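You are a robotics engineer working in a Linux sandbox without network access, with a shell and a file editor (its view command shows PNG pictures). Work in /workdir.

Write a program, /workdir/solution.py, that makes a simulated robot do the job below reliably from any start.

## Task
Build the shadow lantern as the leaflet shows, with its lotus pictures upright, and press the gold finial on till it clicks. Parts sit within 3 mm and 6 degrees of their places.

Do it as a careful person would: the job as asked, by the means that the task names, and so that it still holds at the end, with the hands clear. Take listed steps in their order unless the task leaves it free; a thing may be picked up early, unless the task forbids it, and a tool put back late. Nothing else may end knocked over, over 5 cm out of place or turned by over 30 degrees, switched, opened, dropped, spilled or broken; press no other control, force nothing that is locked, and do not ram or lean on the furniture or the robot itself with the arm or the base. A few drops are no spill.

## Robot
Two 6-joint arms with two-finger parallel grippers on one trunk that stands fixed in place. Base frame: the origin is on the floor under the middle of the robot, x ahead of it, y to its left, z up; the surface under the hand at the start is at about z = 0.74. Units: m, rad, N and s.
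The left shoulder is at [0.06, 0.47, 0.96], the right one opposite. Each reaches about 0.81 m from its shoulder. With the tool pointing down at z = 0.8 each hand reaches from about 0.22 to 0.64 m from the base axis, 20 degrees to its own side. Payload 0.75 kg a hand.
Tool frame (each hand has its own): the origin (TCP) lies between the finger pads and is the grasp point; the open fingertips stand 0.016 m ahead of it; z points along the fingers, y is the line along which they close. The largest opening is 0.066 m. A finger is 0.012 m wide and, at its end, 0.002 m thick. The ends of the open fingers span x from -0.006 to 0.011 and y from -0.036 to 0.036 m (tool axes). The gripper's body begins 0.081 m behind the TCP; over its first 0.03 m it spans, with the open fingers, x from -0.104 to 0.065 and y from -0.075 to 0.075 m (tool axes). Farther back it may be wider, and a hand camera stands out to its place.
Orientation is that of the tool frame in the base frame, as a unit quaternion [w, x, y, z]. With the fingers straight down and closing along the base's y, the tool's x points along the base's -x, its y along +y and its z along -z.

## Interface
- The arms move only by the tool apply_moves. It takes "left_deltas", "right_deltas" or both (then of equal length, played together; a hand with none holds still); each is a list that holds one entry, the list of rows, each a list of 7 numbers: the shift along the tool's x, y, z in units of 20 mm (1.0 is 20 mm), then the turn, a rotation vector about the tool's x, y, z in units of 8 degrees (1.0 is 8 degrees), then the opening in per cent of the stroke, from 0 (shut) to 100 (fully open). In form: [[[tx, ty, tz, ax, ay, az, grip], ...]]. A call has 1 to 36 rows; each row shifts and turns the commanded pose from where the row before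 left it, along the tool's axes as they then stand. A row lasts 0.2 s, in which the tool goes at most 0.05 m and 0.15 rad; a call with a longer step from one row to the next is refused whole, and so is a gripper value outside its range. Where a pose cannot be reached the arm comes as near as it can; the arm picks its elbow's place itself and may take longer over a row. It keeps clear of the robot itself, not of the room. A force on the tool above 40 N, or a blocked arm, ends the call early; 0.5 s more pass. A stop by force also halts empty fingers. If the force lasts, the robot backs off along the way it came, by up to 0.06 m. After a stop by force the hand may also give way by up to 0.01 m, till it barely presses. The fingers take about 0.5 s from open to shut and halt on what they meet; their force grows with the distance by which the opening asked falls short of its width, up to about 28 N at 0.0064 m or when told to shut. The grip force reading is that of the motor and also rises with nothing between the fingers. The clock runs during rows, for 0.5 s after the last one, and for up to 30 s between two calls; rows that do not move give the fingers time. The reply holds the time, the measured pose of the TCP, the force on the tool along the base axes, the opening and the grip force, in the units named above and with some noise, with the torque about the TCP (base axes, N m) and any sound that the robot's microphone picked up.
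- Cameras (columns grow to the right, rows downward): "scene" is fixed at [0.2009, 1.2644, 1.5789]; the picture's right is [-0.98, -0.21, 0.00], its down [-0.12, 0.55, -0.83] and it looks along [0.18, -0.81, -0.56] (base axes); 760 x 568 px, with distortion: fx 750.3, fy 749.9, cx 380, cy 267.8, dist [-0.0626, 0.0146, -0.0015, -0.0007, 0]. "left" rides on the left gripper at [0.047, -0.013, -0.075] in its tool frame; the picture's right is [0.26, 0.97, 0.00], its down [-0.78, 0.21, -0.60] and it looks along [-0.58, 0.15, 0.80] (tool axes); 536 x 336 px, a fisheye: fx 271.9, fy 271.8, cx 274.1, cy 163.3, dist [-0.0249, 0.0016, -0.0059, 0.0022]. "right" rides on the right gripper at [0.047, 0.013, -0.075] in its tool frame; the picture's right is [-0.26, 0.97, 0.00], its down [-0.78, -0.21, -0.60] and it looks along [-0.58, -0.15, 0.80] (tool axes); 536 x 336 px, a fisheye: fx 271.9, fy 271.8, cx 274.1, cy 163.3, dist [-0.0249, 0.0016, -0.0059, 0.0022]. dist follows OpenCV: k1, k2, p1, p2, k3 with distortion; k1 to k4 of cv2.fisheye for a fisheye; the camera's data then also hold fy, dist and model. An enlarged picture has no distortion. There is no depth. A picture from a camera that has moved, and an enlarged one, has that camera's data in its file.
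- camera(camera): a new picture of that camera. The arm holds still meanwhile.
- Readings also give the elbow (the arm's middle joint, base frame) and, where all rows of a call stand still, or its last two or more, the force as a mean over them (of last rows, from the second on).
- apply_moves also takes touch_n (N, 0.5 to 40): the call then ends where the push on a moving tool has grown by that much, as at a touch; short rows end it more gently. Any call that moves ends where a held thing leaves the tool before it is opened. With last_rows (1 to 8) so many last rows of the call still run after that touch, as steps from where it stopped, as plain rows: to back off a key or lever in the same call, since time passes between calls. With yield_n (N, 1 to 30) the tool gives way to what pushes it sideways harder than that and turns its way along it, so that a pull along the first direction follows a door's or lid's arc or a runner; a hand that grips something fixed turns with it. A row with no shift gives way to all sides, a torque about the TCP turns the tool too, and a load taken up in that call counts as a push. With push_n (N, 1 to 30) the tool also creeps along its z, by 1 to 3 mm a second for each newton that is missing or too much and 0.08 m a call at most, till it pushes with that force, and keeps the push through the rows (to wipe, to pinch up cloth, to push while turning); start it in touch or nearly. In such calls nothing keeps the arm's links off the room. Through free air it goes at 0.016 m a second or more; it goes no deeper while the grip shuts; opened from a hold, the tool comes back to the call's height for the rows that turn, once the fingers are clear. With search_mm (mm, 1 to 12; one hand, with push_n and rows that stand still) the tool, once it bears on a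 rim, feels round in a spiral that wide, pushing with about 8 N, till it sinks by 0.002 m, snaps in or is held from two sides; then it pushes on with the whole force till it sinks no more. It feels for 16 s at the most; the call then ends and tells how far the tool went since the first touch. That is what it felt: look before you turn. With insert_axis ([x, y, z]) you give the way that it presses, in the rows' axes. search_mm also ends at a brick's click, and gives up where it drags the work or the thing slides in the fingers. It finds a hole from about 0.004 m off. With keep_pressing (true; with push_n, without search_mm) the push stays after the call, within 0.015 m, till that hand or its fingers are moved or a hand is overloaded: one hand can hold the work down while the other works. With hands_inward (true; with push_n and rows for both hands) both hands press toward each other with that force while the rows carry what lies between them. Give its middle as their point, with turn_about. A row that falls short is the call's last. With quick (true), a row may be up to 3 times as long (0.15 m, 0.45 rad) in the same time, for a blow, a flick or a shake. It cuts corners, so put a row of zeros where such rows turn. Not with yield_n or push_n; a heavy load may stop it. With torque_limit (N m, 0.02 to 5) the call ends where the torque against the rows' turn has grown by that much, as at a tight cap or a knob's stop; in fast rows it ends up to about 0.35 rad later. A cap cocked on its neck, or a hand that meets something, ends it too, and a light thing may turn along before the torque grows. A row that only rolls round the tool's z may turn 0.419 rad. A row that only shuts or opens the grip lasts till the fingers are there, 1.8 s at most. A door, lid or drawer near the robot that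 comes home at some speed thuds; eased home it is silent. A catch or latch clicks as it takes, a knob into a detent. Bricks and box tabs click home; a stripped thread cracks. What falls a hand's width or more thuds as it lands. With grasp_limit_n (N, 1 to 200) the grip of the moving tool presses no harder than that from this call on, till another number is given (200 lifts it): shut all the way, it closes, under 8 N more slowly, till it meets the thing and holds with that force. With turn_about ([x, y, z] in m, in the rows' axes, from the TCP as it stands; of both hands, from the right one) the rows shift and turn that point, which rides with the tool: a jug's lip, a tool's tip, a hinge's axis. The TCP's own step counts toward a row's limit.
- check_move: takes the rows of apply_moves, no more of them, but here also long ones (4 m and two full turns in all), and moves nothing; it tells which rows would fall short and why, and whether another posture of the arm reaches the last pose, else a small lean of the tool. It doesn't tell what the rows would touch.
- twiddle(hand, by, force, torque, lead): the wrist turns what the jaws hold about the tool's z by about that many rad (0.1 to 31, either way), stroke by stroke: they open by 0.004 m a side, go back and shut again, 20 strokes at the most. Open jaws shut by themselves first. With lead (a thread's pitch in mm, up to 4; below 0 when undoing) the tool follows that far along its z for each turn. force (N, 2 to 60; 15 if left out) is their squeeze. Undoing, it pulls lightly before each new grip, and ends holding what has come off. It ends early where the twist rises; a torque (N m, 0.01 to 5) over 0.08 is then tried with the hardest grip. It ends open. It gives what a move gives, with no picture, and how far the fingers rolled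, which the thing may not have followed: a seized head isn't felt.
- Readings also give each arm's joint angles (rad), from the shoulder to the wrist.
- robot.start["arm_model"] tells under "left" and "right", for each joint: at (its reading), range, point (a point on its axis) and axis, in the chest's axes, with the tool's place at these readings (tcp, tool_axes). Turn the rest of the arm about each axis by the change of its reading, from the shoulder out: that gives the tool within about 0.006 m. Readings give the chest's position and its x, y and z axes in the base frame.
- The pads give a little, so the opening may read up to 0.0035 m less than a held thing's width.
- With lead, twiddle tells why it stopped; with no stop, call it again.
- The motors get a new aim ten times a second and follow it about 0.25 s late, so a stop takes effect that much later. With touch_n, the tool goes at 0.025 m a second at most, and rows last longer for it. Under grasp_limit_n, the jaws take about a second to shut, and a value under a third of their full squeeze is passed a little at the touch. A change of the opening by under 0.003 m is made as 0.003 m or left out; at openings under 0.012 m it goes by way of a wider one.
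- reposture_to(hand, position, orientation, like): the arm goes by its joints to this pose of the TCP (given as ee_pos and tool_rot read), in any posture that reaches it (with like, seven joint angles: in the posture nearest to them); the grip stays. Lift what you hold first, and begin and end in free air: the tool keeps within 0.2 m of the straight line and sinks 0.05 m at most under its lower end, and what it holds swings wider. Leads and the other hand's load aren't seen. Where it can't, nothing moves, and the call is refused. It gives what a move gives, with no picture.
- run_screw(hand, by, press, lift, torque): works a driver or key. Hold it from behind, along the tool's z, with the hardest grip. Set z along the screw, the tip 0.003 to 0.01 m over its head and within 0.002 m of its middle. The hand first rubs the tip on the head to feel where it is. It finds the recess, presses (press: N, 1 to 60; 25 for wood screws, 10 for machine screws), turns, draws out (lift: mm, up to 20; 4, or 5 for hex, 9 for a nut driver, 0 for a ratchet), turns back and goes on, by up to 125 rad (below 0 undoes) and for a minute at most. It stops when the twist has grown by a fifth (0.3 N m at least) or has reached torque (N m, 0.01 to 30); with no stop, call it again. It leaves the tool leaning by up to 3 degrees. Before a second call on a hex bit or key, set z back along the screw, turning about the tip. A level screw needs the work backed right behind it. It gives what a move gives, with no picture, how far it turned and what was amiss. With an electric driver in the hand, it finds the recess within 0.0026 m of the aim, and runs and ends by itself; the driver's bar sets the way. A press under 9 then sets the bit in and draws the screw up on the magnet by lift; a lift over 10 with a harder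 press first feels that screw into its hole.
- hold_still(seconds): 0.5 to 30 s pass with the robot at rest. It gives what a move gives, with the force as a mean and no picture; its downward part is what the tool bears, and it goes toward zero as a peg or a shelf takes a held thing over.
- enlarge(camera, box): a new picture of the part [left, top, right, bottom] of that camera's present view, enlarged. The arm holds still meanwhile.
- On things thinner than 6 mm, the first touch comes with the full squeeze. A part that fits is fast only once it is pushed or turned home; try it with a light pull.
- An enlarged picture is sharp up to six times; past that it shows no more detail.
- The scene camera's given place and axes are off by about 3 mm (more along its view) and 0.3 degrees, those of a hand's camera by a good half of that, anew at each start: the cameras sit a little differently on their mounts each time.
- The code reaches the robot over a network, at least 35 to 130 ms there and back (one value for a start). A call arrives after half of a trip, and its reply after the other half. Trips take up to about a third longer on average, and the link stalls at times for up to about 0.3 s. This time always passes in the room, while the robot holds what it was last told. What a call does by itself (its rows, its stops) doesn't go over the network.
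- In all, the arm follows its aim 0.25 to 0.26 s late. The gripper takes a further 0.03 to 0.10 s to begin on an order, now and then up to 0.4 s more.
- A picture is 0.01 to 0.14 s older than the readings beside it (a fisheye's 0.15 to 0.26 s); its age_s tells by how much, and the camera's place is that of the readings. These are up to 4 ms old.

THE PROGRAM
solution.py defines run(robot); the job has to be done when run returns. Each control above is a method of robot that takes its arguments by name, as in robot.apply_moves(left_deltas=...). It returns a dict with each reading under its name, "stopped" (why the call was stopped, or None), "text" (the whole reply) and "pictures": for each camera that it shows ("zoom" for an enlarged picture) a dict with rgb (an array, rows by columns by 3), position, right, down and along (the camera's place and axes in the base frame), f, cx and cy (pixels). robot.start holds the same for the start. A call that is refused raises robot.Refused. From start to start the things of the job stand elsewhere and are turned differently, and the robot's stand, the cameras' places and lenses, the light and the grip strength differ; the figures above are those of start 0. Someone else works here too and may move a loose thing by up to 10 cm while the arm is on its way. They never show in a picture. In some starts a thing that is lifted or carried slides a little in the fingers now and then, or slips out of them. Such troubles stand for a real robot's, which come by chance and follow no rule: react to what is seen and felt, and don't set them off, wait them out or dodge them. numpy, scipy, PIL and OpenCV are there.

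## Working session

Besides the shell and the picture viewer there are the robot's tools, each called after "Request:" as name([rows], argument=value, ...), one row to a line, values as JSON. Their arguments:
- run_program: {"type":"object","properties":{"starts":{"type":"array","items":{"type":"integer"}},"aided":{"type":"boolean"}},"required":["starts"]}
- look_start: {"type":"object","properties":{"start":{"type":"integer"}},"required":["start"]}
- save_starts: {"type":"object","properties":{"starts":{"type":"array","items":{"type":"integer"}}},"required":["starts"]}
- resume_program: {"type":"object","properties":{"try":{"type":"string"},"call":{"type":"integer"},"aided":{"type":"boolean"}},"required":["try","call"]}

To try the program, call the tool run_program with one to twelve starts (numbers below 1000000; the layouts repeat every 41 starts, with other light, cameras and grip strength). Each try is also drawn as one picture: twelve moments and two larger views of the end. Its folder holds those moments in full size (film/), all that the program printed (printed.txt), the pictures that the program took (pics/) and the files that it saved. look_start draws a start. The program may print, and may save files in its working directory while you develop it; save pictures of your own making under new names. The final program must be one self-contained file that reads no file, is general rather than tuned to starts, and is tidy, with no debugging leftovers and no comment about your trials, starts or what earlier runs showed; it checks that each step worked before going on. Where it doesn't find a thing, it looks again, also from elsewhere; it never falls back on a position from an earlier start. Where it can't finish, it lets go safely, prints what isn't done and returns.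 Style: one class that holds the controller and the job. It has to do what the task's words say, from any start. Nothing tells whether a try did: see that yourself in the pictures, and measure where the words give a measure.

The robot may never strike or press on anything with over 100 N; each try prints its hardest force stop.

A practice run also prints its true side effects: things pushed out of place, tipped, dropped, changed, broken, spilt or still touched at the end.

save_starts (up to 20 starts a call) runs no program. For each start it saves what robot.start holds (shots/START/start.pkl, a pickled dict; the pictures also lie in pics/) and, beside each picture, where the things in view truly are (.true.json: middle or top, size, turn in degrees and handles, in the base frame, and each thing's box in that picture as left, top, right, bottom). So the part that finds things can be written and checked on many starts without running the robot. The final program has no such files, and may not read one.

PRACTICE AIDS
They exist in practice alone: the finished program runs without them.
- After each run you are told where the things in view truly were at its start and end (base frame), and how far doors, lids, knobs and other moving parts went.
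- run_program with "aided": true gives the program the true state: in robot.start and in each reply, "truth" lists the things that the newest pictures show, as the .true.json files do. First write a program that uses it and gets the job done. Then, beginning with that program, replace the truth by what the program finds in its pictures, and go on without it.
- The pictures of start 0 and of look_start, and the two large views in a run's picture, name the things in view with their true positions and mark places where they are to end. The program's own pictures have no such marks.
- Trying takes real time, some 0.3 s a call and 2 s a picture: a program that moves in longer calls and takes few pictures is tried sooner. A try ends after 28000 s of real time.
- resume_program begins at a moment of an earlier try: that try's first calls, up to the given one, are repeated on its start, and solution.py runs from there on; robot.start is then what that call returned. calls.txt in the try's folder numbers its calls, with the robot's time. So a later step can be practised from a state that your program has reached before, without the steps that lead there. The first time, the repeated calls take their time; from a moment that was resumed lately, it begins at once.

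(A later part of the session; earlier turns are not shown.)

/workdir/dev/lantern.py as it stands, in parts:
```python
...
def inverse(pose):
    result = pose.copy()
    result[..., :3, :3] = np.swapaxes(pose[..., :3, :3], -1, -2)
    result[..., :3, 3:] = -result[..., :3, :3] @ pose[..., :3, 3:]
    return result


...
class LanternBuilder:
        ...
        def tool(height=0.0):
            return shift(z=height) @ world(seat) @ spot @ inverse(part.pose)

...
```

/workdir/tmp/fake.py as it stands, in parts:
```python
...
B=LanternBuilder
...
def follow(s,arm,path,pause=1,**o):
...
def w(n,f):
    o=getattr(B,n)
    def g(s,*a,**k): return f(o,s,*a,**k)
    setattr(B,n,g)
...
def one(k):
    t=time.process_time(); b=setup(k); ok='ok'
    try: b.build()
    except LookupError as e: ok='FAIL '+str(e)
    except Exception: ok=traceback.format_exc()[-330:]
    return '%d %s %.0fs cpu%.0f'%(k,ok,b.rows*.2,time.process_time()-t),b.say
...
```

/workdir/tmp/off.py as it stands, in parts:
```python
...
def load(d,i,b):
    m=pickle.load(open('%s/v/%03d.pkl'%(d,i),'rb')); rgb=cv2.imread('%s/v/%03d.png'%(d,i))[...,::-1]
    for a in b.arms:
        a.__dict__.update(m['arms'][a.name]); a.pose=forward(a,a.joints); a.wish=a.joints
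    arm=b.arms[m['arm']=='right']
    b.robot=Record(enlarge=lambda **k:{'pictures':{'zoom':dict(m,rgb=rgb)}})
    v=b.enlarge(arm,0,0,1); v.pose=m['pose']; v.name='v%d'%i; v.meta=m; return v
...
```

```bash
cd /workdir && cat src/c_kinds.py && cat tmp/t2.py && cat tmp/t4.py
```

```text
# Helpers for looking.

LOOSE_THINGS = [body("loose things", model(solid(block(2000, 3000, 600, LAYER / MM, 500), spacing=3000)))]
UNSURVEYED = [body("unsurveyed table", model(solid(block(900, 2000, 600, 925, 620), spacing=3000))),
              body("unsurveyed back", model(solid(block(500, 2000, 600, 1020, 830), spacing=3000)))]


def spread(level, height, tilt, yaw):
    """How far a pose may be off: along x and y and along z in millimetres, in tilt and in yaw in degrees."""
    return np.array([level * MM, level * MM, height * MM, tilt * DEGREE, tilt * DEGREE, yaw * DEGREE])


def yawed(pose, first, last, step):
    """A pose turned about the vertical through its origin by a range of angles in degrees."""
    return [nudged(pose, [0, 0, 0, 0, 0, angle * DEGREE]) for angle in np.arange(first, last + step / 2, step)]


def leaning(pose):
    """A pose, and others that lean a little to each side."""
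    return [nudged(pose, [0, 0, 0, x * DEGREE, y * DEGREE, 0]) for x, y in ((0, 0), (2, 0), (-2, 0), (0, 2), (0, -2))]


def around(centre, radius):
    """Points that mark out a level square."""
    return centre + radius * np.array([[0, 0, 0], [1, 0, 0], [-1, 0, 0], [0, 1, 0], [0, -1, 0]])


def middle(thing):
    return apply(world(thing), thing.shape.centre)[0]


def outline(thing, margin=0.0):
    """The corners of a box round a thing."""
    ends = zip(thing.shape.low - margin, thing.shape.high + margin)
    return apply(world(thing), np.array(list(product(*ends))))


def make_arm(name, start):
    picture = start["pictures"][name]
    camera = shift(*picture["position"])
    camera[:3, :3] = Rotation.from_matrix(np.column_stack([picture[k] for k in ("right", "down", "along")])).as_matrix()
    mount = inverse(make_pose(start[name + "_ee_pos"], start[name + "_tool_rot"])) @ camera
    given = Record(footing=shift(0.06, 0.47 if name == "left" else -0.47, 0.96), mount=mount)
    return Record(name=name, given=given, footing=given.footing, mount=mount, offsets=np.zeros(6), parent=None,
                  shoulder=given.footing[:3, 3], lens=picture, load=None, grip=100, rising=np.ones(6, int),
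                  lag=np.zeros((2, 6)), reserved=[])


def corrected(arm, errors):
    """An arm's geometry with the errors of its joints' zeros, its camera's mount and its footing."""
    return Record(offsets=errors[:6], mount=nudged(arm.given.mount, errors[6:12]),
                  footing=nudged(arm.given.footing, errors[12:]))


def make_pose(position, quaternion):
    pose = shift(*position)
    pose[:3, :3] = Rotation.from_quat(np.roll(quaternion, -1)).as_matrix()
    return pose


def row_to(arm, tool):
    """The row that takes the arm's command to a pose. Rows count to three decimals, so the command is kept up to date
    with the rounded ones."""
    units = np.repeat([0.02, 8 * DEGREE], 3)
    row = np.round(difference(inverse(arm.command) @ tool, np.eye(4)) / units, 3)
    arm.command = arm.command @ nudged(np.eye(4), row * units)
    return [*row.tolist(), arm.grip]


def leeway(arm, hand, postures):
    """How much nearer to its platform the robot would let a hand go; it doesn't know of its joints' errors."""
    return clearance(hand, forward(arm.given, postures - arm.offsets), [PLATFORM]) - 5 * MM


def lens_pixels(arm, cameras, points):
    """Where points lie in the hand camera's own fisheye picture."""
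    local = apply(inverse(cameras), points)
    radii = length(local[..., :2])[..., None] + 1e-9
    angles = local[..., :2] / radii * np.arctan2(radii, local[..., 2:])
    return arm.lens["f"] * angles + [arm.lens["cx"], arm.lens["cy"]]


def cut_off(arm, cameras, points):
    """Which points lie outside the hand camera's picture or behind its own fingers."""
    pixels, width = lens_pixels(arm, cameras, points), round(arm.width / MM)
    local = apply(arm.mount @ inverse(cameras), points).reshape(-1, 3)
    behind = hidden(arm.mount[:3, 3], local, [body("fingers", fingers(width, width))]).reshape(len(cameras), -1)
    return behind | (np.abs(pixels - [arm.lens["cx"], arm.lens["cy"]]).max(-1) > 0.95 * arm.lens["cy"])


def in_band(arm, cameras, points):
    """Which points lie in the band of the hand camera's view that the fingers leave free."""
    across, down = np.moveaxis(lens_pixels(arm, cameras, points), -1, 0)
    return (np.abs(across - arm.lens["cx"]) < 0.66 * arm.lens["f"]) & (down > 0) & (down < arm.lens["cy"])


def directions(eyes, points):
    rays = eyes[..., None, :] - points
    return rays / length(rays)[..., None]


def novelty(arm, centre, earlier, cameras, postures):
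    """A merit for cameras that look at a point from other sides and postures than earlier ones."""
    if not earlier:
        return 0
    before = (forward(arm, np.array(earlier)) @ arm.mount)[:, :3, 3]
    sides = length(directions(cameras[:, :3, 3], centre) - directions(before, centre)[:, 0])
    return (2 * sides + 0.6 * np.minimum(length(postures[:, None] - np.array(earlier)), 2.5)).min(1)


def showing(views, thing, scene, count=5):
    """The views that show a thing best."""
    points = apply(world(thing), (thing.shape.corners[::3] + thing.shape.centre) / 2)
    ratings = []
    for view in views:
        pixels, depths = project(view, points)
        seen = in_picture(view, pixels)
        seen[seen] = ~hidden(view.pose[:3, 3], points[seen], [x for x in scene if x is not thing] + view.blockers)
        ratings.append(seen.mean() * view.focal / length(points.mean(0) - view.pose[:3, 3]))
    return [views[k] for k in np.argsort(ratings)[::-1][:count] if ratings[k] > 0]


def resting(shape, rotation, x, y, floor):
    """The pose in which a shape, so turned, has its middle over a point and just touches the floor."""
    pose = shift(*(np.array([x, y, 0]) - apply(rotation, shape.centre)[0])) @ rotation
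    corners = apply(pose, shape.corners)
    return shift(z=(floor(corners) - corners[:, Z]).max()) @ pose


def stances(tilts, period=360, step=30):
    """Rotations by which a part may lie: tilts of its axis and turns about the vertical, in degrees."""
    return [turn(Z, yaw * DEGREE) @ turn(X, tilt * DEGREE)
            for tilt in tilts for yaw in (range(0, period, step) if tilt % 180 or period < 360 else [0])]


# The kinds of parts and the ways to hold them.

def turns(count):
    return turn(Z, np.arange(count) * 2 * np.pi / count)


def grasps(depth, *holds, swivels=(0,), roll=0):
    """Poses of the tool in a part's frame. A hold gives x and z of the point between the pads, which lies depth
    ahead of the TCP, and the first and last tilt of the tool; all in millimetres and degrees."""
    return np.array([turn(Z, swivel * DEGREE) @ shift(x * MM, 0, z * MM) @ turn(Y, np.pi + tilt * DEGREE)
                     @ turn(Z, (roll + flip) * DEGREE) @ shift(-3 * MM, 0, -depth * MM)
                     for x, z, first, last in holds for tilt in range(first, last + 1, 15)
                     for swivel in swivels for flip in (0, 180)])


def refined(holds):
    """Some holds on a round part together with others that lie between them or are shallower."""
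    return np.vstack([turn(Z, swivel * DEGREE) @ holds @ turn(Y, tilt * DEGREE) @ shift(z=-depth * MM)
                      for swivel, tilt, depth in product((0, 7.5), (0, 7.5), (0, 2.5))])


def span(kind, hold):
    """How thick a part is between the fingers, in whole millimetres."""
    return round(kind.shape.high[Z] / MM) if abs(hold[Z, Y]) > 0.9 else kind.thickness


def opening(thickness, slack):
    """The width, in whole millimetres, that leaves some slack on either side of a part."""
    return min(thickness + 2 * slack, OPEN)


def clear_of(tools, height):
    """How far the tool has to rise from each pose for its fingers to be above a height."""
    return height - apply(tools, fingers(0, 0).corners)[..., Z].min(-1)


def above(tool, height):
    """The pose at a height above the tool's, on a way that stays in the plane between its fingers."""
    across = tool[:3, Y]
    return shift(*height * (np.eye(3)[Z] - across[Z] * across) / (1 - across[Z] ** 2)) @ tool


def headroom(tools, shape, pose, mouth=0.0):
    """How far above each pose of the tool it is free to travel, both with and without the part at its pose."""
    heights = apply(pose, shape.corners)[:, Z]
    return np.maximum(clear_of(tools, max(heights.max(), LAYER)), max(LAYER - heights.min(), mouth)) + 0.022


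def make_seat(name, parent, x, y, z, yaw, mouth):
    """The place of a part on its parent; mouth is how far above it the two first meet."""
    return Record(name=name, kind=KINDS[name], shape=KINDS[name].shape, parent=parent, mouth=mouth * MM, part=None,
                  ready=True, pose=shift(x * MM, y * MM, z * MM) @ turn(Z, yaw * DEGREE))


def make_kind(shape, thickness, symmetry, holds, cues, rests, makeshifts=(), drops=(0,), squeeze=200, slender=False):
    """A kind of part. It looks the same after each of so many turns (symmetry). Makeshifts are holds for tight spots,
    a cue is the colour, height and size of a patch that gives it away, rests are the ways it may lie, drops the
    heights above its seat at which it may be let go, and squeeze is the hardest grip that it bears."""
    return Record(shape=shape, thickness=thickness, turns=turns(symmetry), grasps=holds, cues=cues, stances=rests,
                  makeshifts=makeshifts, drops=drops, squeeze=squeeze, slender=slender)


LIGHT_GRASPS = grasps(10, (0, 25, 0, 135))
FINIAL_GRASPS = grasps(10, (0, 19.5, 0, 135))
KINDS = {
    "tea light": make_kind(LIGHT, 30, 24, LIGHT_GRASPS, [(WHITE, 0.025, 0.022)], stances((0, 70, 90)),
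                           makeshifts=[refined(LIGHT_GRASPS)], drops=(3, 7, 11)),
    "drum": make_kind(DRUM, 58, 24, grasps(4, (0, 42, 0, 75)), [(GOLD, 0.06, 0.045), (WHITE, 0.04, 0.045)],
                      stances((0, 10, 17, 90)), squeeze=6),
    "post": make_kind(POST, 16, 4, grasps(3, (0, 128, 0, 75), (0, 108, 30, 90), (0, 70, 60, 90)),
                      [(RED, 0.015, 0.014)], stances([90], step=8), slender=True),
    "panel": make_kind(PANEL, 4, 2, grasps(4, *[(x, 114, 0, 60) for x in (-25, 0, 25)], (44, 112, 30, 90),
                                           (47, 70, 60, 90)),
                       [(GOLD, 0.008, 0.08)], stances([90], step=8), drops=(0, 12, 24), slender=True),
    "roof": make_kind(ROOF, 23, 4, grasps(9, (0, 39, 0, 45), swivels=range(0, 90, 15)), [(RED, 0.025, 0.12)],
                      stances([0], 90, 6)),
    "finial": make_kind(FINIAL, 22, 24, FINIAL_GRASPS, [(GOLD, 0.015, 0.016)], stances((0, 90, 110)),
                        makeshifts=[refined(FINIAL_GRASPS), refined(grasps(10, (0, 17, 90, 90), roll=90))]),
}
MEETINGS = (shift(*np.array(list(product((0.3, 0.38, 0.46), np.arange(-0.2, 0.3, 0.1), (0.86, 0.94)))).T)[:, None]
            @ turns(24)).reshape(-1, 4, 4)
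from fake import *
def diag(b,part,seat):
    tools=(world(part)@part.kind.turns)[:,None]@part.kind.grasps; K=len(part.kind.grasps)
    print('  ',part.name,(middle(part)*1e3).round(),'axis',part.pose[:3,2].round(2).tolist(),'near',[(t.name,round(clearance(part.shape,part.pose[None],[t],.1)[0]*1e3)) for t in b.things if t is not part and clearance(part.shape,part.pose[None],[t],.1)[0]<.07])
    for arm in b.arms:
        c=b.hold_costs(arm,part,world(part),tools); e=b.seating(arm,part,part.kind.grasps,seat)[0]
        flat=tools.reshape(-1,4,4); ok=np.isfinite(strain(solve(arm,flat))); hand=gripper(part.kind.thickness,opening(part.kind.thickness,3))
        g=clearance(hand,flat,b.obstacles(part),.012)
        print('    ',arm.name,'reach',ok.sum(),'clear',(g>MM).sum(),'both',(ok&(g>MM)).sum(),'best gap %.1f'%(g[ok].max(initial=-1)*1e3),'pick',c.min(0).round(1).tolist() if K<20 else np.isfinite(c).sum(),'seat',e.round(1).tolist() if K<20 else np.isfinite(e).sum())
def pp(o,s,part,seat):
    try: return o(s,part,seat)
    except RuntimeError: diag(s,part,seat); raise
w('plan_pick',pp)
def vant(o,s,*a,**k): return False
B.look_round=lambda s,*a:[0]; B.sight_load=lambda *a:True
def reach(o,s,arm,q): s.follow(arm,[q])
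w('reach',reach)
from multiprocessing import Pool
for h,s in Pool(2).imap(one,[int(k) for k in sys.argv[1:]] or list(TR)):
    t=' '.join(s).split('|')[1:]; print(h,*[x.replace('  ',' ') for x in t if any(y[1:2] in('t','T') or y[:3] in('HIT','LIM') or (y[0] in 'LR' and float(y.lstrip('LRht'))>4) for y in x.split()[1:])],sep='|',flush=True)
from fake import *
for k in map(int,sys.argv[1:]):
    b=setup(k); part=[p for p in b.parts if p.shape is FINIAL][0]; print(k,middle(part)*1e3,part.pose[:3,2].round(2).tolist())
    for holds in part.kind.grasps,*part.kind.makeshifts:
        tools=(world(part)@part.kind.turns)[:,None]@holds; flat=tools.reshape(-1,4,4)
        for arm in b.arms:
            c=b.hold_costs(arm,part,world(part),tools,b.way_out(part)); q=solve(arm,flat); ok=np.isfinite(strain(q))
            th=span(part.kind,holds[0]); g=clearance(gripper(th,opening(th,3)),flat,b.obstacles(part),.012); lw=leeway(arm,gripper(th,opening(th,3)),q)
            print('  ',len(holds),arm.name,'cost %.1f'%c.min(),'reach',ok.sum(),'clear',(ok&(g>MM)).sum(),'leeway',(ok&(lw>0)).sum(),'both',(ok&(g>MM)&(lw>0)).sum())
            if 0:
                for i in np.flatnonzero(ok&(flat[:,2,2]<-.5)): print('       ',flat[i,:3,2].round(2).tolist(),flat[i,:3,0].round(2).tolist(),'gap %.1f lee %.1f strain %.1f'%(g[i]*1e3,lw[i]*1e3,strain(q[i])),[t.name for t in b.obstacles(part) if clearance(gripper(th,opening(th,3)),flat[[i]],[t])[0]<.002])
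```

```bash
cd /workdir && cat src/g_job.py
```

```text
    # Handling the parts.

    def forget(self, part):
        """Notes that a part is no longer where it was thought to be."""
        attach(part, None)
        if part in self.things:
            self.things.remove(part)

    def search(self, part):
        """Finds a lost part: in its rack, near the place where it was last, or anywhere on the table."""
        if part.parent is not None:
            self.relocate(part.parent)
            if self.examine(part, leaning(part.pose), 0.012):
                return
        centre = np.append(middle(part)[:2], TABLE)
        self.keep_out = LOOSE_THINGS + [body("trace", part.shape, world(part))] * (part in self.things)
        self.forget(part)
        arm = self.nearest(centre)
        self.park(self.other(arm))
        views = self.look_round(arm, around(centre, 0.08), around(centre, 0.17), 0.33, (0, 35), 3, [])
        if not self.find(part, views):
            self.take_stock()
        self.keep_out = LOOSE_THINGS

    def still_there(self, arm, part):
        """A last look at a part from just above it."""
        view = self.snap(arm, outline(part, 0.01))
        return (edge_points(view, part, self.things).telling.sum() < 60
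                or self.locate([view], [part], [part.pose], 0.003, spread(0.7, 0.3, 0.3, 0.5)) > 0.35)

    def take_hold(self, arm, part, tool):
        """Comes down on a resting part and grips it; returns the pose of the tool and the free one above it."""
        self.attempts.append(tool)
        hold = inverse(world(part)) @ tool
        top = shift(z=headroom(tool, part.shape, world(part), self.way_out(part))) @ tool
        self.park(self.other(arm))
        self.reach(arm, solve(arm, top))
        self.open_fingers(arm, self.widest(arm, part, tool))
        self.glide(arm, above(tool, clear_of(tool, outline(part)[:, Z].max() + 0.01)), 0.015, pause=3)
        if not self.still_there(arm, part):
            raise RuntimeError(f"the {part.name} has been moved")
        tool = world(part) @ hold
        self.settle(arm, above(tool, clear_of(tool, outline(part)[:, Z].max())), arm.pose)
        self.glide(arm, above(tool, 0.01), pause=0)
        self.settle(arm, tool, above(tool, 0.01))
        self.grip(arm, part)
        return tool, top

    def pick(self, part, seat):
        """Picks up a resting part by a grasp that suits the rest of its way."""
        arm, tool = self.plan_pick(part, seat)
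        tool, top = self.take_hold(arm, part, tool)
        self.glide(arm, shift(z=0.02) @ tool, pause=0)
        self.glide(arm, top, 0.015, pause=0)

    def draw_board(self, panel, stretch):
        """Slides the panel board nearer by a stretch, holding it by one of its panels."""
        board, slot = panel.parent, panel.pose
        if not self.examine(panel, leaning(slot), 0.009):
            raise RuntimeError(f"the {panel.name} is not in its rack")
        options = self.pick_options(panel)
        side, *index = np.unravel_index(options.costs.argmin(), options.costs.shape)
        arm, pull = self.arms[side], shift(*-stretch * board.pose[:3, Y])
        tool, top = self.take_hold(arm, panel, options.tools[tuple(index)])
        try:
            self.glide(arm, shift(*-0.01 * board.pose[:3, Y]) @ pull @ tool, 0.003, pause=3)
            self.glide(arm, pull @ tool, pause=2)
        finally:
            self.release(arm)
            board.pose, panel.pose, panel.parent = pull @ board.pose, slot, board
        self.glide(arm, pull @ top, 0.015)
        self.relocate(board)

    def make_room(self, part):
        """Draws the panel board a little nearer if its panels bar the way to a part behind them."""
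        panels = [panel for panel in self.parts if panel.shape is PANEL and panel.parent not in (None, self.base)]
        if panels and part not in panels and length(middle(part) - middle(panels[0].parent)) < 0.35:
            board = panels[0].parent
            stretch = 0.032 - length((board.pose - board.found)[:3, 3])
            riders = [thing for thing in self.parts if thing.parent is None and thing is not part
                      and outside(BOARD, apply(inverse(board.pose), middle(thing) * [1, 1, 0] + [0, 0, 0.745])) < 0.02]
            for rider in riders:
                attach(rider, board)
            try:
                if self.is_screened(part, board, stretch):
                    self.draw_board(min(panels, key=lambda panel: length(middle(panel) - middle(part))
                                        + 0.05 * self.pick_options(panel).costs.min()), stretch)
            finally:
                for rider in riders:
                    attach(rider, None)

    def fit_load(self, views, part, carriers):
        """Fits a load, which may have slid in the fingers, and what carries its seat to some views, the last of
        them from the hand that holds it; tells whether they were seen clearly."""
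        before = [(node, node.pose) for node in [part, *carriers]]
        free = [(part, np.array([3 * MM, MM, 3 * MM, 1.5 * DEGREE, 4 * DEGREE, 1.5 * DEGREE]))]
        for carrier in carriers[:1]:
            free.append((carrier, spread(2, 0.01, 0.001, 1.5) if carrier is self.base else spread(1.5, 0.7, 0.4, 1.5)))
            self.locate(views, carriers, yawed(carrier.pose, 0, 0, 1) + yawed(carrier.pose, -3, 3, 6), 0.008, free[1][1])
            fit(views[:-1], carriers, [(view, spread(1, 1, 0.2, 0.2)) for view in views[:-1]], self.things)
        for most, radius in (20, 0.012), (100, 0.03):
            pivots = turn(Y, np.array(sorted(range(-most, most + 1, 4), key=abs)) * DEGREE)
            if self.locate(views, [part], pivots @ before[0][1], radius, free[0][1], 4) > 0.6:
                break
        free += [(view, spread(1, 1, 0.2, 0.2)) for view in views[:-1]] + [(views[-1], spread(0.3, 0.3, 0.08, 0.08))]
        fit(views, [part, *carriers], free, self.things, (2 * MM, 1.2 * MM, 0.8 * MM, 0.8 * MM))
        if all(agreement(views, things, self.things) > 0.45 for things in ([part], carriers) if things):
            return True
        for node, pose in before:
            node.pose = pose
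        return False

    def sight_load(self, arm, seat, count):
        """Looks at the load and its seat with both hands, the free one from so many new sides."""
        part, watcher = arm.load, self.other(arm)
        carriers = [seat.parent] if seat and seat.parent else []
        carriers += [thing for thing in self.things if thing.shape is POST and thing.parent in carriers]
        focus = np.vstack([outline(part), outline(part)[::2]])
        if carriers:
            mouth = apply(shift(z=seat.mouth) @ world(seat), around(np.zeros(3), min(part.shape.radius, 0.055)))
            ground = apply(world(carriers[0]), around(np.array([0, 0, 0.028]), 0.04 + 0.4 * part.shape.radius))
            focus = np.vstack([focus, mouth, mouth, ground])
        frame = np.vstack([focus + 0.012 * side for side in np.vstack([np.eye(3), -np.eye(3)])])
        views = self.look_round(watcher, focus, frame, 0.12 + 0.7 * np.ptp(focus, axis=0).max(), (45, 85), count,
                                [part, *carriers], arm.pose[:3, Y])
        return self.fit_load([*(views or [self.snap(watcher, frame)]), self.snap(arm, frame)], part, carriers)

    def hand_over(self, giver, way):
        """Passes the load to the other hand in the air."""
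        part, taker = giver.load, self.other(giver)
        self.park(taker)
        self.reach(giver, solve(giver, way.tool))
        if not self.sight_load(giver, None, 2):
            raise RuntimeError(f"the {part.name} was not seen clearly")
        self.reach(taker, solve(taker, world(part) @ way.take @ shift(z=-0.05)))
        self.open_fingers(taker, opening(part.kind.thickness, 8))
        self.glide(taker, world(part) @ way.take @ shift(z=-0.012), 0.01, pause=0)
        self.settle(taker, world(part) @ way.take, world(part) @ way.take @ shift(z=-0.012))
        self.grip(taker, part)
        self.release(giver)
        self.glide(giver, giver.pose @ shift(z=-0.05), 0.01, pause=0)
        self.park(giver)

    def place(self, arm, way):
        """Puts the load on a seat and lets go of it."""
        part, seat = arm.load, way.seat
        spot = inverse(world(seat)) @ way.tool @ part.pose
        drop = spot[Z, 3] if seat.parent else 0
        spot[:3, 3] = 0

        def tool(height=0.0):
            return shift(z=height) @ world(seat) @ spot @ inverse(part.pose)

        def seen_at(height, count):
            held = part.pose
            seen = self.sight_load(arm, seat, count)
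            miss = difference(world(part), shift(z=height) @ world(seat) @ spot)
            part.pose = held
            return seen and length(miss[:2]) < 3.5 * MM and miss[Z] < 4 * MM and length(miss[3:5]) < 4 * DEGREE

        def goes_down(height, step):
            arrived = self.lower(arm, tool(height), step)
            return self.clicked or arrived and (seen_at(height, 0) or seen_at(height, 2))

        self.clicked = False
        self.attempts.append(way.tool)
        lift = headroom(tool(), part.shape, world(seat), seat.mouth)
        self.park(self.other(arm))
        self.reach(arm, solve(arm, tool(lift)))
        arm.reserved = solve(arm, tool(np.array([0, lift / 2, lift])))
        clicks = part.shape is FINIAL and seat.parent
        stages = [(max(drop + bool(clicks) * 4 * MM, seat.mouth - 0.028), 0.006)] + [(drop, 0.012)] * (seat.mouth > 0.03)
        for _ in range(5):
            hover = tool(seat.mouth + 0.017)
            self.glide(arm, hover, 0.008)
            if not self.sight_load(arm, seat, 2):
                raise RuntimeError(f"the {part.name} was not seen clearly")
            if length(difference(tool(seat.mouth + 0.017), hover) / spread(6, 6, 4, 4)) < 1:
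                foot = apply(part.pose, np.outer([-0.7, 0.7], [part.shape.high[X], 0, 0]))
                self.settle(arm, tool(seat.mouth + 0.005), tool(seat.mouth + 0.017), foot, 2)
                if all(goes_down(*stage) for stage in stages):
                    break
        else:
            raise RuntimeError(f"the {part.name} does not go into its place")
        if clicks:
            self.press(arm, tool())
        top = tool(lift)
        self.release(arm)
        part.pose = world(seat) @ spot
        self.glide(arm, shift(z=0.02) @ forward(arm, arm.wish), pause=0)
        self.glide(arm, top, 0.015, pause=2)
        arm.reserved = []

    def press(self, arm, tool):
        """Presses the load straight down, harder and harder, till it clicks."""
        goal = solve(arm, tool)
        for force in range(4, 33, 4):
            if not self.clicked:
                self.follow(arm, [goal + yielding(arm, goal, arm.load.pose[:3, 3], np.array([0, 0, -force]))], pause=2)
        self.follow(arm, [goal], pause=2)
        if not self.clicked:
            raise RuntimeError(f"the {arm.load.name} does not click")

    def check_seat(self, part, seat):
        """Looks whether a part sits in its place, from new sides if in doubt, and makes it a piece of the lantern."""
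        part.pose, part.parent = seat.pose, seat.parent
        if part not in self.things:
            self.things.append(part)
        frame, centre = outline(part, 0.04), shift(*part.shape.centre)
        poses = shift(z=np.array([0, 5, 10, 15, 24]) * MM) @ seat.pose
        for enough in 0.7, 0.45:
            part.pose = seat.pose
            if enough > 0.5:
                views = [self.snap(arm, frame) for arm in self.arms]
            else:
                arm = self.nearest(middle(part))
                self.park(self.other(arm))
                views = self.look_round(arm, outline(part), frame, 0.17 + part.shape.radius, (25, 70), 3, [part],
                                        world(part)[:3, Y] if part.shape is PANEL else None)
            fit(views, [seat.parent], [(view, spread(1.5, 1.5, 0.3, 0.3)) for view in views], self.things)
            score = self.locate(views, [part], poses, 0.006, spread(1.5, 2.5, 2, 2), len(poses))
            miss = difference(part.pose @ centre, seat.pose @ centre)
            if score > enough and length(miss[:3]) < 3 * MM and length(miss[3:5]) < 5 * DEGREE:
                part.pose, seat.part = part.pose if part.shape is ROOF else seat.pose, part
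                return True
        attach(part, None)
        return False

    def lift_clear(self, arm):
        """Lifts the hand till it is clear of all things."""
        arm.reserved = []
        self.follow(arm, [], pause=3)
        if not arm.load and not arm.grip:
            self.open_fingers(arm, opening(arm.width / MM, 6))
        postures = solve(arm, shift(z=np.arange(0, 0.16, 0.01)) @ forward(arm, arm.wish))
        postures = postures[np.isfinite(strain(postures))]
        if len(postures):
            self.follow(arm, postures[:np.minimum(self.room(arm, postures), 0.02).argmax() + 1])
        if not arm.in_step:
            self.synchronise(arm)

    def recover(self):
        """After a mishap, lifts both hands clear and looks where the base is."""
        for arm in self.arms:
            self.lift_clear(arm)
        self.relocate(self.base)

    def advance(self, part, seat):
        """Takes a part one step nearer to its seat; tells whether it has arrived."""
        if part.parent not in self.arms:
            over_seat = seat.ready and length((middle(part) - middle(seat))[:2]) < 0.02
            if over_seat and (self.clicked or part.shape is not FINIAL) and self.check_seat(part, seat):
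                return True
            if part not in self.things or not self.examine(part, leaning(part.pose), 0.009):
                self.search(part)
            self.make_room(part)
            self.pick(part, seat)
        arm = part.parent
        way = self.plan(part, seat, [(arm, inverse(part.pose)[None], np.zeros(1))])
        if way.seat is None:
            self.hand_over(arm, way)
        else:
            self.place(arm, way)
        return not seat.ready

    def install(self, seat):
        """Brings a part to a seat, going on from the state of things after each mishap."""
        placed = [other.part for other in self.seats]
        part = min((part for part in self.parts if part.kind is seat.kind and part not in placed),
                   key=lambda part: length(middle(part) - self.nearest(middle(part)).shoulder))
        troubled = False
        for _ in range(12):
            try:
                if troubled:
                    self.recover()
                troubled = False
                if self.advance(part, seat):
                    return
            except RuntimeError as mishap:
                print(f"Trying again, since {mishap}.")
                troubled = True
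        raise LookupError(f"the {part.name} could not be put in its place")

    def build(self):
        """Fills the seats in the leaflet's order; of equal ones, that farthest from the arms comes first."""
        def rank(seat):
            point = world(seat)[:3, 3]
            return list(KINDS).index(seat.name), -length(point - self.nearest(point).shoulder)

        roof, top = self.seats[-2:]
        for seat in sorted(self.seats, key=rank):
            if seat.name == "post" and self.will_be_hemmed_in(self.parts[-1]):
                self.install(top)
            if seat is top and not top.ready:
                top.parent, top.pose, top.ready = roof.part, inverse(roof.pose) @ top.pose, True
            if not seat.part:
                self.install(seat)

    def put_aside(self, arm):
        """Sets the load down on the nearest free spot that the arm can reach."""
        part = arm.load
        for spot in sorted(self.free_spots(part), key=lambda spot: length(spot[:3, 3] - middle(part))):
            costs, tools = self.seating(arm, part, inverse(part.pose)[None], Record(pose=spot, parent=None, mouth=0.0))
            top = shift(z=headroom(tools[0], part.shape, spot)) @ tools[0]
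            if np.isfinite(costs[0]) and self.travel(arm, solve(arm, top)):
                self.lower(arm, tools[0], 0.015)
                self.release(arm)
                self.glide(arm, top, 0.015)
                return

    def withdraw(self):
        """Empties both hands and takes them clear of the work."""
        for arm in self.arms:
            try:
                self.lift_clear(arm)
                if arm.load:
                    self.put_aside(arm)
                self.park(arm)
            except (RuntimeError, self.robot.Refused) as mishap:
                print(f"The {arm.name} hand stays where it is, since {mishap}.")

    def run(self):
        try:
            for arm in self.arms:
                self.synchronise(arm)
            self.calibrate()
            self.take_stock()
            self.build()
        except (LookupError, RuntimeError, self.robot.Refused) as failure:
            print(f"Giving up, since {failure}.")
        self.withdraw()
        missing = [seat.name for seat in self.seats if not seat.part]
        print("Not in place: " + ", ".join(missing) + "." if missing else "The lantern is built.")


def run(robot):
    LanternBuilder(robot).run()
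```

```bash
cd /workdir && cat tmp/fake.py; nproc; free -g
```

```text
from off import *
import traceback
TR=pickle.load(open('/workdir/tmp/truths.pkl','rb'))
B=LanternBuilder
def setup(k):
    b=builder(); T=TR[k]; P=list(b.parts); b.things=[]; b.keep_out=LOOSE_THINGS
    for t in T:
        R=turn(Z,np.radians(t['yaw']))@turn(X,np.radians(t['tilt'])); n=t['name']
        def put(x): x.pose=shift(*t['centre'])@R@shift(*-x.shape.centre); b.things.append(x)
        if n=='lantern base': put(b.base); b.base.pose[2,3]=TABLE
        elif 'board' in n:
            x=body(n[8:],BOARD,shift(*t['centre'][:2],TABLE)@R); b.things+=[x,body(n[8:13]+' rack',POST_RACK if 'post' in n else PANEL_RACK,parent=x)]; x.found=x.pose
        elif 'leaflet' not in n:
            p=[p for p in P if p.name[:-2] in n]
            if p: put(p[0]); P.remove(p[0])
    for p in b.parts:
        if p.shape is PANEL and p not in P: attach(p,([x for x in b.things if x.name=='panel board']+[None])[0])
    for p in P: b.parts.remove(p); b.seats.remove([s for s in b.seats if s.kind is p.kind][0])
    b.things.append(body('leaflet',LEAFLET,shift(b.base.pose[0,3]+.255,b.base.pose[1,3],TABLE)@turn(Z,-np.pi/2)))
    for a in b.arms: a.joints=a.wish=a.aim=HOME; a.pose=forward(a,HOME); a.width=.066; a.push=0
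    b.reply={'text':'click'}; b.rows=0; b.say=[]
    return b
def follow(s,arm,path,pause=1,**o):
    s.rows+=len(path)+pause+2.5
    if len(path)>1:
        Q=np.array(path); _,fore,tool=links(arm,Q); ign=[arm]+[p for p in s.parts if p.parent is None and p is s.cur]+([s.cur] if s.cur.parent in s.arms else [])
        g=clearance(s.bodies(arm)[2].shape,tool,s.obstacles(*ign)+s.bodies(s.other(arm))).min()
        if g<0.0005: s.say.append('HIT%.0f(%s)'%(g*1e3,sys._getframe(2).f_code.co_name))
        if not np.isfinite(strain(Q)).all(): s.say.append('LIMIT(%s)'%sys._getframe(2).f_code.co_name)
    if len(path): arm.joints=arm.wish=arm.aim=np.array(path[-1]); arm.pose=forward(arm,arm.joints)
    arm.width=arm.grip*OPEN*MM/100 if arm.grip else span(s.cur.kind,inverse(world(s.cur))@arm.pose)*MM
B.follow=follow; B.snap=lambda s,a,p:Record(name='v'); B.locate=lambda *a,**k:1; L.fit=lambda *a,**k:0; L.agreement=lambda *a:1; B.still_there=lambda *a:True; B.press=lambda s,*a:setattr(s,'clicked',True); B.fit_load=lambda *a:True
def w(n,f):
    o=getattr(B,n)
    def g(s,*a,**k): return f(o,s,*a,**k)
    setattr(B,n,g)
def pick(o,s,part,*a): s.cur=part; s.say.append('| '+part.name[:5]); return o(s,part,*a)
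w('pick',pick)
def draw(o,s,part,*a): s.cur=part; s.say.append('| draw DT9'); return o(s,part,*a)
w('draw_board',draw); B.relocate=lambda *a:0
def plan(o,s,part,seat,starts):
    r=o(s,part,seat,starts)
    if len(starts)==1 or 1: s.say.append('%s%s%.1f'%(r.arm.name[0].upper(),'' if r.seat is seat else 'h' if r.seat is None else 't',r.cost)) if len(starts)>1 or part.parent else 0
    return r
w('plan',plan)
def van(o,s,*a,**k):
    r=o(s,*a,**k)
    if not r: s.say.append('NOVIEW')
    return r
w('vantage',van)
def rec(o,s): raise LookupError(str(sys.exc_info()[1]))
w('recover',rec); L.print=lambda *a:0
def one(k):
    t=time.process_time(); b=setup(k); ok='ok'
    try: b.build()
    except LookupError as e: ok='FAIL '+str(e)
    except Exception: ok=traceback.format_exc()[-330:]
    return '%d %s %.0fs cpu%.0f'%(k,ok,b.rows*.2,time.process_time()-t),b.say
if __name__=='__main__':
    from multiprocessing import Pool
    ks=[int(a) for a in sys.argv[2:]] or list(TR)
    for h,s in Pool(2).imap(one,ks):
        print(h,' '.join(s if sys.argv[1]=='v' else [x for x in s if x[:3] in('HIT','LIM','NOV')]+(s[-4:] if 'ok' not in h else [])),flush=True)
2
               total        used        free      shared  buff/cache   available
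Mem:               3           0           3           0           0           3
Swap:              0           0           0
```

```bash
cd /workdir/tmp && export OMP_NUM_THREADS=1 && cat > t5.py <<'EOF'
from fake import *
B.look_round=lambda s,*a:[0]; B.sight_load=lambda *a:True
def reach(o,s,arm,q): s.follow(arm,[q])
w('reach',reach)
def pl(o,s,arm,way):
    if arm.load.shape is FINIAL: s.say.append('PLACE(%s hold y.z=%.2f toolz=%s)'%(way.seat.name,inverse(arm.load.pose)[2,1],way.tool[:3,2].round(2).tolist()))
    return o(s,arm,way)
w('place',pl)
for k in map(int,sys.argv[1:]):
    h,s=one(k); print(h,[x for x in ' '.join(s).split('|') if 'finia' in x])
EOF
python3 t5.py 1 3 14
```

```text
1 ok 483s cpu8 [' finia R3.7 R2.0 PLACE(finial hold y.z=-0.00 toolz=[0.99, 0.04, 0.13])']
3 ok 500s cpu9 [' finia L3.6 L1.7 PLACE(finial hold y.z=-0.00 toolz=[0.98, 0.21, 0.0])']
14 ok 525s cpu11 [' finia Rt4.3 Rt3.6 PLACE(stand hold y.z=1.00 toolz=[0.0, -0.0, -1.0]) ', ' finia R1.5 R0.5 PLACE(finial hold y.z=0.00 toolz=[0.16, 0.69, -0.71])']
```

```bash
cd /workdir && cat src/d_motion.py
```

```text
class LanternBuilder:
    """Controls both arms and builds the lantern."""

    def __init__(self, robot):
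        self.robot = robot
        self.random = np.random.default_rng(0)
        self.arms = [make_arm(name, robot.start) for name in ("left", "right")]
        self.things = []
        self.keep_out = UNSURVEYED
        self.base = body("base", BASE)
        self.parts = [Record(name=f"{name} {k + 1}", kind=kind, shape=kind.shape, pose=None, parent=None)
                      for (name, kind), count in zip(KINDS.items(), (2, 1, 4, 4, 1, 1)) for k in range(count)]
        self.seats = [*[make_seat("tea light", self.base, x, 0, 7.5, 0, 20) for x in (-27, 27)],
                      make_seat("drum", self.base, 0, 0, 66, 0, 52),
                      *[make_seat("post", self.base, x, y, 7.5, 0, 20) for x, y in CORNERS],
                      *[make_seat("panel", self.base, 0, y, 27.3, 0, 135) for y in (-55, 55)],
                      *[make_seat("panel", self.base, x, 0, 27.3, 90, 135) for x in (-55, 55)],
                      make_seat("roof", self.base, 0, 0, 147.5, 0, 15),
                      make_seat("finial", self.base, 0, 0, 191.5, 0, 9)]
        self.seats[-1].ready = False
        self.clicked = False
        self.attempts = []
        self.note(robot.start)

    # Moving the arms.

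    def note(self, reply):
        """Takes over the readings of a reply."""
        for arm in self.arms:
            arm.reading = make_pose(reply[arm.name + "_ee_pos"], reply[arm.name + "_tool_rot"])
            arm.angles = reply[arm.name + "_joint angles"]
            arm.width = reply[arm.name + "_width"]
            arm.push = reply[arm.name + "_contact_force"][Z]
            arm.joints = solve(arm.given, arm.reading) + arm.offsets
            arm.pose = forward(arm, arm.joints)
        for sound in re.findall(r"\b(snap|click|pop)\b", reply.get("text", "")):
            self.clicked = sound != "pop" and self.seats[-1].ready
        self.reply = reply

    def other(self, arm):
        return self.arms[arm is self.arms[0]]

    def nearest(self, point):
        return min(self.arms, key=lambda arm: length(arm.shoulder - point))

    def bodies(self, arm, joints=None):
        width = round(arm.width / MM)
        shapes = UPPER_ARM, FOREARM, gripper(width, width)
        poses = links(arm, arm.joints if joints is None else joints)
        return [body(arm.name, shape, pose) for shape, pose in zip(shapes, poses)]

    def obstacles(self, *ignored):
        return FURNITURE + [thing for thing in self.things if not any(rides_on(thing, x) for x in ignored)]

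    def room(self, arm, postures):
        """For each posture, the distance of the arm and its load from everything else."""
        upper, fore, tool = links(arm, postures)
        other = self.other(arm)
        other_arm = [link for joints in [other.joints, *other.reserved] for link in self.bodies(other, joints)]
        obstacles = self.keep_out + self.obstacles(arm) + other_arm
        hand = self.bodies(arm)[2].shape
        gaps = [clearance(hand, tool, obstacles), clearance(FOREARM, fore, obstacles),
                clearance(UPPER_ARM, upper, other_arm), leeway(arm, hand, postures) + 0.01]
        if arm.load:
            gaps.append(clearance(arm.load.shape, tool @ arm.load.pose, obstacles))
        return np.min(gaps, axis=0)

    def synchronise(self, arm):
        """Gives the arm an absolute command near its present pose, so that relative rows start from a known one."""
        position = np.round(arm.reading[:3, 3] + [0, 0, 0.01], 3).tolist()
        orientation = self.reply[arm.name + "_tool_rot"]
        try:
            self.note(self.robot.reposture_to(hand=arm.name, position=position, orientation=orientation,
                                              like=arm.angles))
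            arm.command, arm.in_step = make_pose(position, orientation), True
        except self.robot.Refused:
            arm.command, arm.in_step = arm.reading, False
        arm.aim, arm.wish = solve(arm.given, arm.command), arm.joints

    def play(self, arm, tools, **options):
        """Commands a row for each pose of the tool, and watches that the arm follows and no load is lost."""
        rows = [row_to(arm, tool) for tool in tools]
        self.note(self.robot.apply_moves(**{arm.name + "_deltas": [rows]}, **options))
        miss, trouble = difference(arm.reading, arm.command), self.reply["stopped"]
        if length(miss[:3]) > 0.06 or length(miss[3:]) > 0.15:
            trouble = trouble or "it has not followed its command"
        for hand in self.arms:
            if hand.load and hand.width < hand.load.kind.thickness * MM / 2:
                trouble = f"the {hand.load.name} has slipped out"
                self.forget(hand.load)
                hand.load = None
        if trouble:
            self.synchronise(arm)
            raise RuntimeError(f"the {arm.name} arm was halted: {trouble}")

    def follow(self, arm, path, pause=1, **options):
        """Leads the arm through postures, aiming ahead of each joint by the lag that friction and weight cause."""
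        aims = [arm.aim]
        for joints in path:
            arm.rising = np.where(np.abs(joints - arm.wish) > 1e-4, joints > arm.wish, arm.rising)
            arm.wish = joints
            aim = joints - arm.offsets - sag(joints) + np.choose(arm.rising, arm.lag + [-FRICTION, FRICTION])
            count = int(rows_needed(forward(arm, np.array([aims[-1], aim])))[0]) + 1
            aims.extend(np.linspace(aims[-1], aim, count + 1)[1:])
        arm.aim = aims[-1]
        tools = forward(arm.given, np.array(aims[1:] + [arm.aim] * pause))
        for first in range(0, len(tools), 36):
            self.play(arm, tools[first:first + 36], **options)

    def route(self, arm, goal, margin):
        """The stops of a free way to a posture, or None."""
        ends = np.array([arm.wish, goal])
        tools = forward(arm, ends)
        end_gaps = self.room(arm, ends)
        lifted = solve(arm, shift(z=np.array([[0.03], [0.07], [0.12], [0.18]])) @ tools).reshape(-1, 6)
        share = self.random.choice([0, 0.5, 1], (60, 1))
        raised = ends[0] + share * (goal - ends[0]) + self.random.normal([0, -0.35, 0.1, 0, 0, 0], 0.25, (60, 6))
        stops = np.vstack([lifted, raised, HOME])
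        stops = np.vstack([ends, stops[np.isfinite(strain(stops))]])

        def free(postures):
            away = length(forward(arm, postures)[:, None, :3, 3] - tools[:, :3, 3])
            return self.room(arm, postures) >= np.minimum(margin, (0.8 * end_gaps - MM + 0.08 * away).min(1))

        if free(between(*ends)).all():
            return [goal]
        stops = stops[free(stops)]
        costs = length((stops[:, None] - stops) * [1, 1, 1, 0.4, 0.4, 0.2]) + 0.2
        costs[0, 1] = 0
        cleared = set()
        for _ in range(80):
            before = dijkstra(costs, indices=0, return_predecessors=True)[1]
            if before[1] < 0:
                break
            chain = [1]
            while chain[0]:
                chain.insert(0, before[chain[0]])
            for leg in zip(chain, chain[1:]):
                if leg not in cleared and not free(between(*stops[list(leg)])).all():
                    costs[leg] = 0
                    break
                cleared.add(leg)
            else:
                return list(stops[chain[1:]])
        return None

    def travel(self, arm, goal, pause=0):
        """Takes the arm to a posture on a free way; tells whether there was one."""
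        stops = self.route(arm, goal, 0.02) or self.route(arm, goal, 0.01)
        if stops:
            arm.lag[:] = 0
            self.follow(arm, np.vstack([paced(arm, *leg) for leg in zip([arm.wish] + stops, stops)]), pause)
        return bool(stops)

    def reach(self, arm, joints):
        if not self.travel(arm, joints):
            raise RuntimeError(f"the {arm.name} arm has no free way")

    def park(self, arm):
        if np.abs(arm.wish - HOME).max() > 0.1:
            self.reach(arm, HOME)

    def glide(self, arm, tool, step=0.005, pause=1):
        """Moves the tool in a straight line."""
        start = forward(arm, arm.wish)
        change = difference(tool, start)
        count = int(max(length(change[:3]), 0.15 * length(change[3:])) / step) + 1
        path = [nudged(start, change * (k + 1) / count) for k in range(count)]
        self.follow(arm, solve(arm, np.array(path)), pause)

    def learn(self, arm, gain):
        """Corrects the lag of the joints, for the way each last turned, by a share of their present miss."""
        arm.lag[arm.rising, range(6)] += gain * (arm.wish - arm.joints)
        arm.lag = np.clip(arm.lag, -0.035, 0.035)

    def settle(self, arm, tool, start, points=np.zeros(3), least=1):
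        """Strokes the tool from start to a pose at least so many times, till some points of it arrive on target."""
        goal = solve(arm, tool)
        back = solve(arm, start) - goal
        back = np.copysign(np.maximum(np.abs(back), 0.6 * FRICTION), back)
        for stroke in range(12):
            self.follow(arm, goal + np.outer([1, 1, 0.75, 0.5, 0.25, 0], back), pause=3)
            misses = apply(arm.pose, points) - apply(tool, points)
            if arm.pose[Z, 3] > tool[Z, 3] + 5 * MM and (arm.push > 7 or stroke > 3):
                raise RuntimeError(f"the {arm.name} hand has met something")
            self.learn(arm, max(1 / (1.3 + stroke), 0.2))
            if stroke + 1 >= least and length(misses * [1, 1, 0.4]).max() < max(1.1, 0.5 + 0.12 * stroke) * MM:
                return
        raise RuntimeError(f"the {arm.name} hand does not come to rest on its target")

    def wiggle(self, arm):
        """Presses the foot of the load gently to all sides, so that it slides off a chamfer."""
        forces = np.vstack([0.6 * turns(8)[[*range(8), 0], :3, X], np.zeros(3)])
        self.follow(arm, arm.wish + yielding(arm, arm.wish, arm.load.pose[:3, 3], forces), pause=3)

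    def lower(self, arm, tool, step):
        """Lowers the tool to a pose step by step, wiggling where the load is held up; tells whether it got there."""
        free, wiggles = arm.push, 0
        for _ in range(40):
            height, held_up = arm.pose[Z, 3] - tool[Z, 3], arm.push > free + 3
            if height < (3 if held_up else 1.5) * MM or (held_up and wiggles):
                break
            if held_up:
                self.wiggle(arm)
            else:
                self.learn(arm, 0.4 * (not wiggles))
                self.glide(arm, shift(z=max(height - step, -MM)) @ tool, 0.004, pause=3)
            wiggles = int(held_up)
        return height < 3 * MM

    def open_fingers(self, arm, width):
        """Sets the fingers to a width in millimetres."""
        arm.grip = 100 * width / OPEN
        for _ in range(4):
            if abs(arm.width / MM - width) > 2.5:
                self.follow(arm, [], pause=2)

    def grip(self, arm, part):
        """Shuts the fingers on a part and makes it the arm's load."""
        arm.grip = 0
        for _ in range(4):
            before = arm.width
            self.follow(arm, [], pause=2, grasp_limit_n=part.kind.squeeze)
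            if abs(arm.width - before) < 0.7 * MM:
                break
        thickness = span(part.kind, inverse(world(part)) @ arm.pose)
        if not thickness / 2 < arm.width / MM < thickness + 3:
            self.open_fingers(arm, opening(thickness, 8))
            raise RuntimeError(f"the {arm.name} hand missed the {part.name}")
        attach(part, arm)
        arm.load, self.attempts = part, []

    def release(self, arm):
        part, arm.load, self.attempts = arm.load, None, []
        if part.parent is arm:
            attach(part, None)
        self.open_fingers(arm, self.widest(arm, part, arm.pose))

    # Looking.

    def enlarge(self, arm, left, top, size):
        picture = self.robot.enlarge(camera=arm.name, box=[left, top, left + size, top + size])["pictures"]["zoom"]
        width = round(arm.width / MM)
        blockers = [body("fingers", fingers(width, width), arm.pose), PLATFORM, *self.bodies(self.other(arm))]
        return make_view(arm.name, picture, arm.pose @ arm.mount, blockers, {x.name: x.pose for x in self.arms})

    def snap(self, arm, points):
        """An enlarged picture of the part of the hand camera's view that holds the points."""
        frame = np.array(arm.lens["rgb"].shape[1::-1])
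        pixels = np.clip(lens_pixels(arm, arm.pose @ arm.mount, points), 0, frame)
        size = int(np.clip(np.ptp(pixels, axis=0).max(), frame[0] / 6, frame[1]))
        left, top = np.clip((pixels.min(0) + pixels.max(0) - size) / 2, 0, frame - size).astype(int).tolist()
        return self.enlarge(arm, left, top, size)

    def panorama(self, arm):
        """Enlarged pictures of the band of the hand camera's view that lies beyond the fingers."""
        size, middle = round(0.72 * arm.lens["f"]), round(arm.lens["cx"])
        return [self.enlarge(arm, left, 0, size) for left in (middle + size // 16 - size, middle - size // 16)]

    def vantage(self, arm, points, distance, slopes, merit=None, ignored=()):
        """Takes the hand camera where it sees the points from about a distance, at a slope from the vertical within
        a range of degrees; merit rates the candidate cameras and postures. Tells whether it got there."""
        if not arm.load:
            self.open_fingers(arm, OPEN)
        limits = np.array([(-180, 180), slopes, (-180, 180), (-22, -6)]) * DEGREE
        bearings, tilts, rolls, dips = self.random.uniform(*limits.T, (6000, 4)).T
        ranges = self.random.uniform(1, 1.4, len(dips))
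        cameras = (shift(*points.mean(0)) @ turn(Z, bearings) @ turn(Y, np.pi - tilts) @ shift(z=-distance * ranges)
                   @ turn(Z, rolls) @ turn(X, dips))
        postures = solve(arm, cameras @ inverse(arm.mount))
        costs = 0.3 * strain(postures) + 2 * ranges + 0.25 * length(postures - arm.wish)
        usable = np.isfinite(costs)
        if not usable.any():
            return False
        cameras, postures, costs = cameras[usable], postures[usable], costs[usable]
        costs += 6 * cut_off(arm, cameras, points).mean(1) - (merit(cameras, postures) if merit else 0)
        best = []
        for batch in np.array_split(np.argsort(costs), len(costs) // 150 + 1):
            if len(best) < 60:
                best.extend(batch[self.room(arm, postures[batch]) > 0.025])
        best = np.array(best[:60], int)
        blockers = [thing for thing in self.things if thing not in ignored] + self.bodies(self.other(arm))
        costs[best] += [6 * hidden(cameras[k, :3, 3], points, blockers).mean() for k in best]
        return any(self.travel(arm, postures[k], pause=2) for k in best[np.argsort(costs[best])][:4])

    def look_round(self, arm, focus, frame, distance, slopes, count, ignored, facing=None):
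        """Pictures of the frame points from different sides, taken where the focus points are in plain view and
        a plane with the normal facing is not seen edge on."""
        views, earlier = [], []

        def merit(cameras, postures):
            slants = 1 if facing is None else np.abs(directions(cameras[:, :3, 3], focus.mean(0))[:, 0] @ facing)
            return novelty(arm, focus.mean(0), earlier, cameras, postures) + 2 * ramp(slants, 0.15, 0.6)

        for _ in range(count):
            if self.vantage(arm, focus, distance, slopes, merit, ignored):
                earlier.append(arm.joints)
                views.append(self.snap(arm, frame))
        return views

    def locate(self, views, things, poses, radius, slack, tries=2):
        """Seeks the first of the things within a radius of some poses and fits it; returns how well the views agree.
        A held thing is sought in the plane of the pads, any other on the level and at the heights of its slack."""
        step = max(radius / 10, 1.5 * MM)
        shifts = disc(radius, step)
        if things[0].parent in self.arms:
            shifts = shifts[:, [X, Z, Y]]
        else:
            levels = int(slack[Z] / (2 * step))
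            shifts = np.vstack([shifts + [0, 0, 2 * step * level] for level in range(-levels, levels + 1)])
        scene = self.things + [thing for thing in things if thing not in self.things]
        found, results = seek(views, things, scene, poses, shifts, max(step, 2.5 * MM)), []
        for things[0].pose, reach, bonus in [(poses[0], 1.5 * MM, 0.1)] + [(pose, 2.5 * step + MM, 0) for pose in found[:tries]]:
            copies = [Record(**vars(view)) for view in views]
            free = [(things[0], slack)] + [(view, spread(0.7, 0.7, 0.15, 0.15)) for view in copies if len(views) > 1]
            fit(copies, things, free, scene, np.geomspace(reach, 0.8 * MM, 5))
            results.append((agreement(copies, things, scene), bonus, things[0].pose))
        score, _, things[0].pose = max(results, key=lambda result: result[0] + result[1])
        return score

    def examine(self, part, poses, radius):
        """Looks closely at the place where a resting part should be, from more sides if in doubt, and fits it;
        tells whether it is there."""
        part.pose, views = poses[0], []
        arm = self.nearest(middle(part))
        self.park(self.other(arm))
        for enough in 0.65, 0.5:
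            focus, frame = (outline(part) + middle(part)) / 2, outline(part, radius + 0.005)
            views += self.look_round(arm, focus, frame, 0.15 + part.shape.radius, (10, 55), 2, [part])
            score = self.locate(views, [part], poses, radius, spread(8, 10, 10, 10), 8)
            if score > enough:
                return True
            part.pose = poses[0]
            if score < 0.25:
                break
        return False
```

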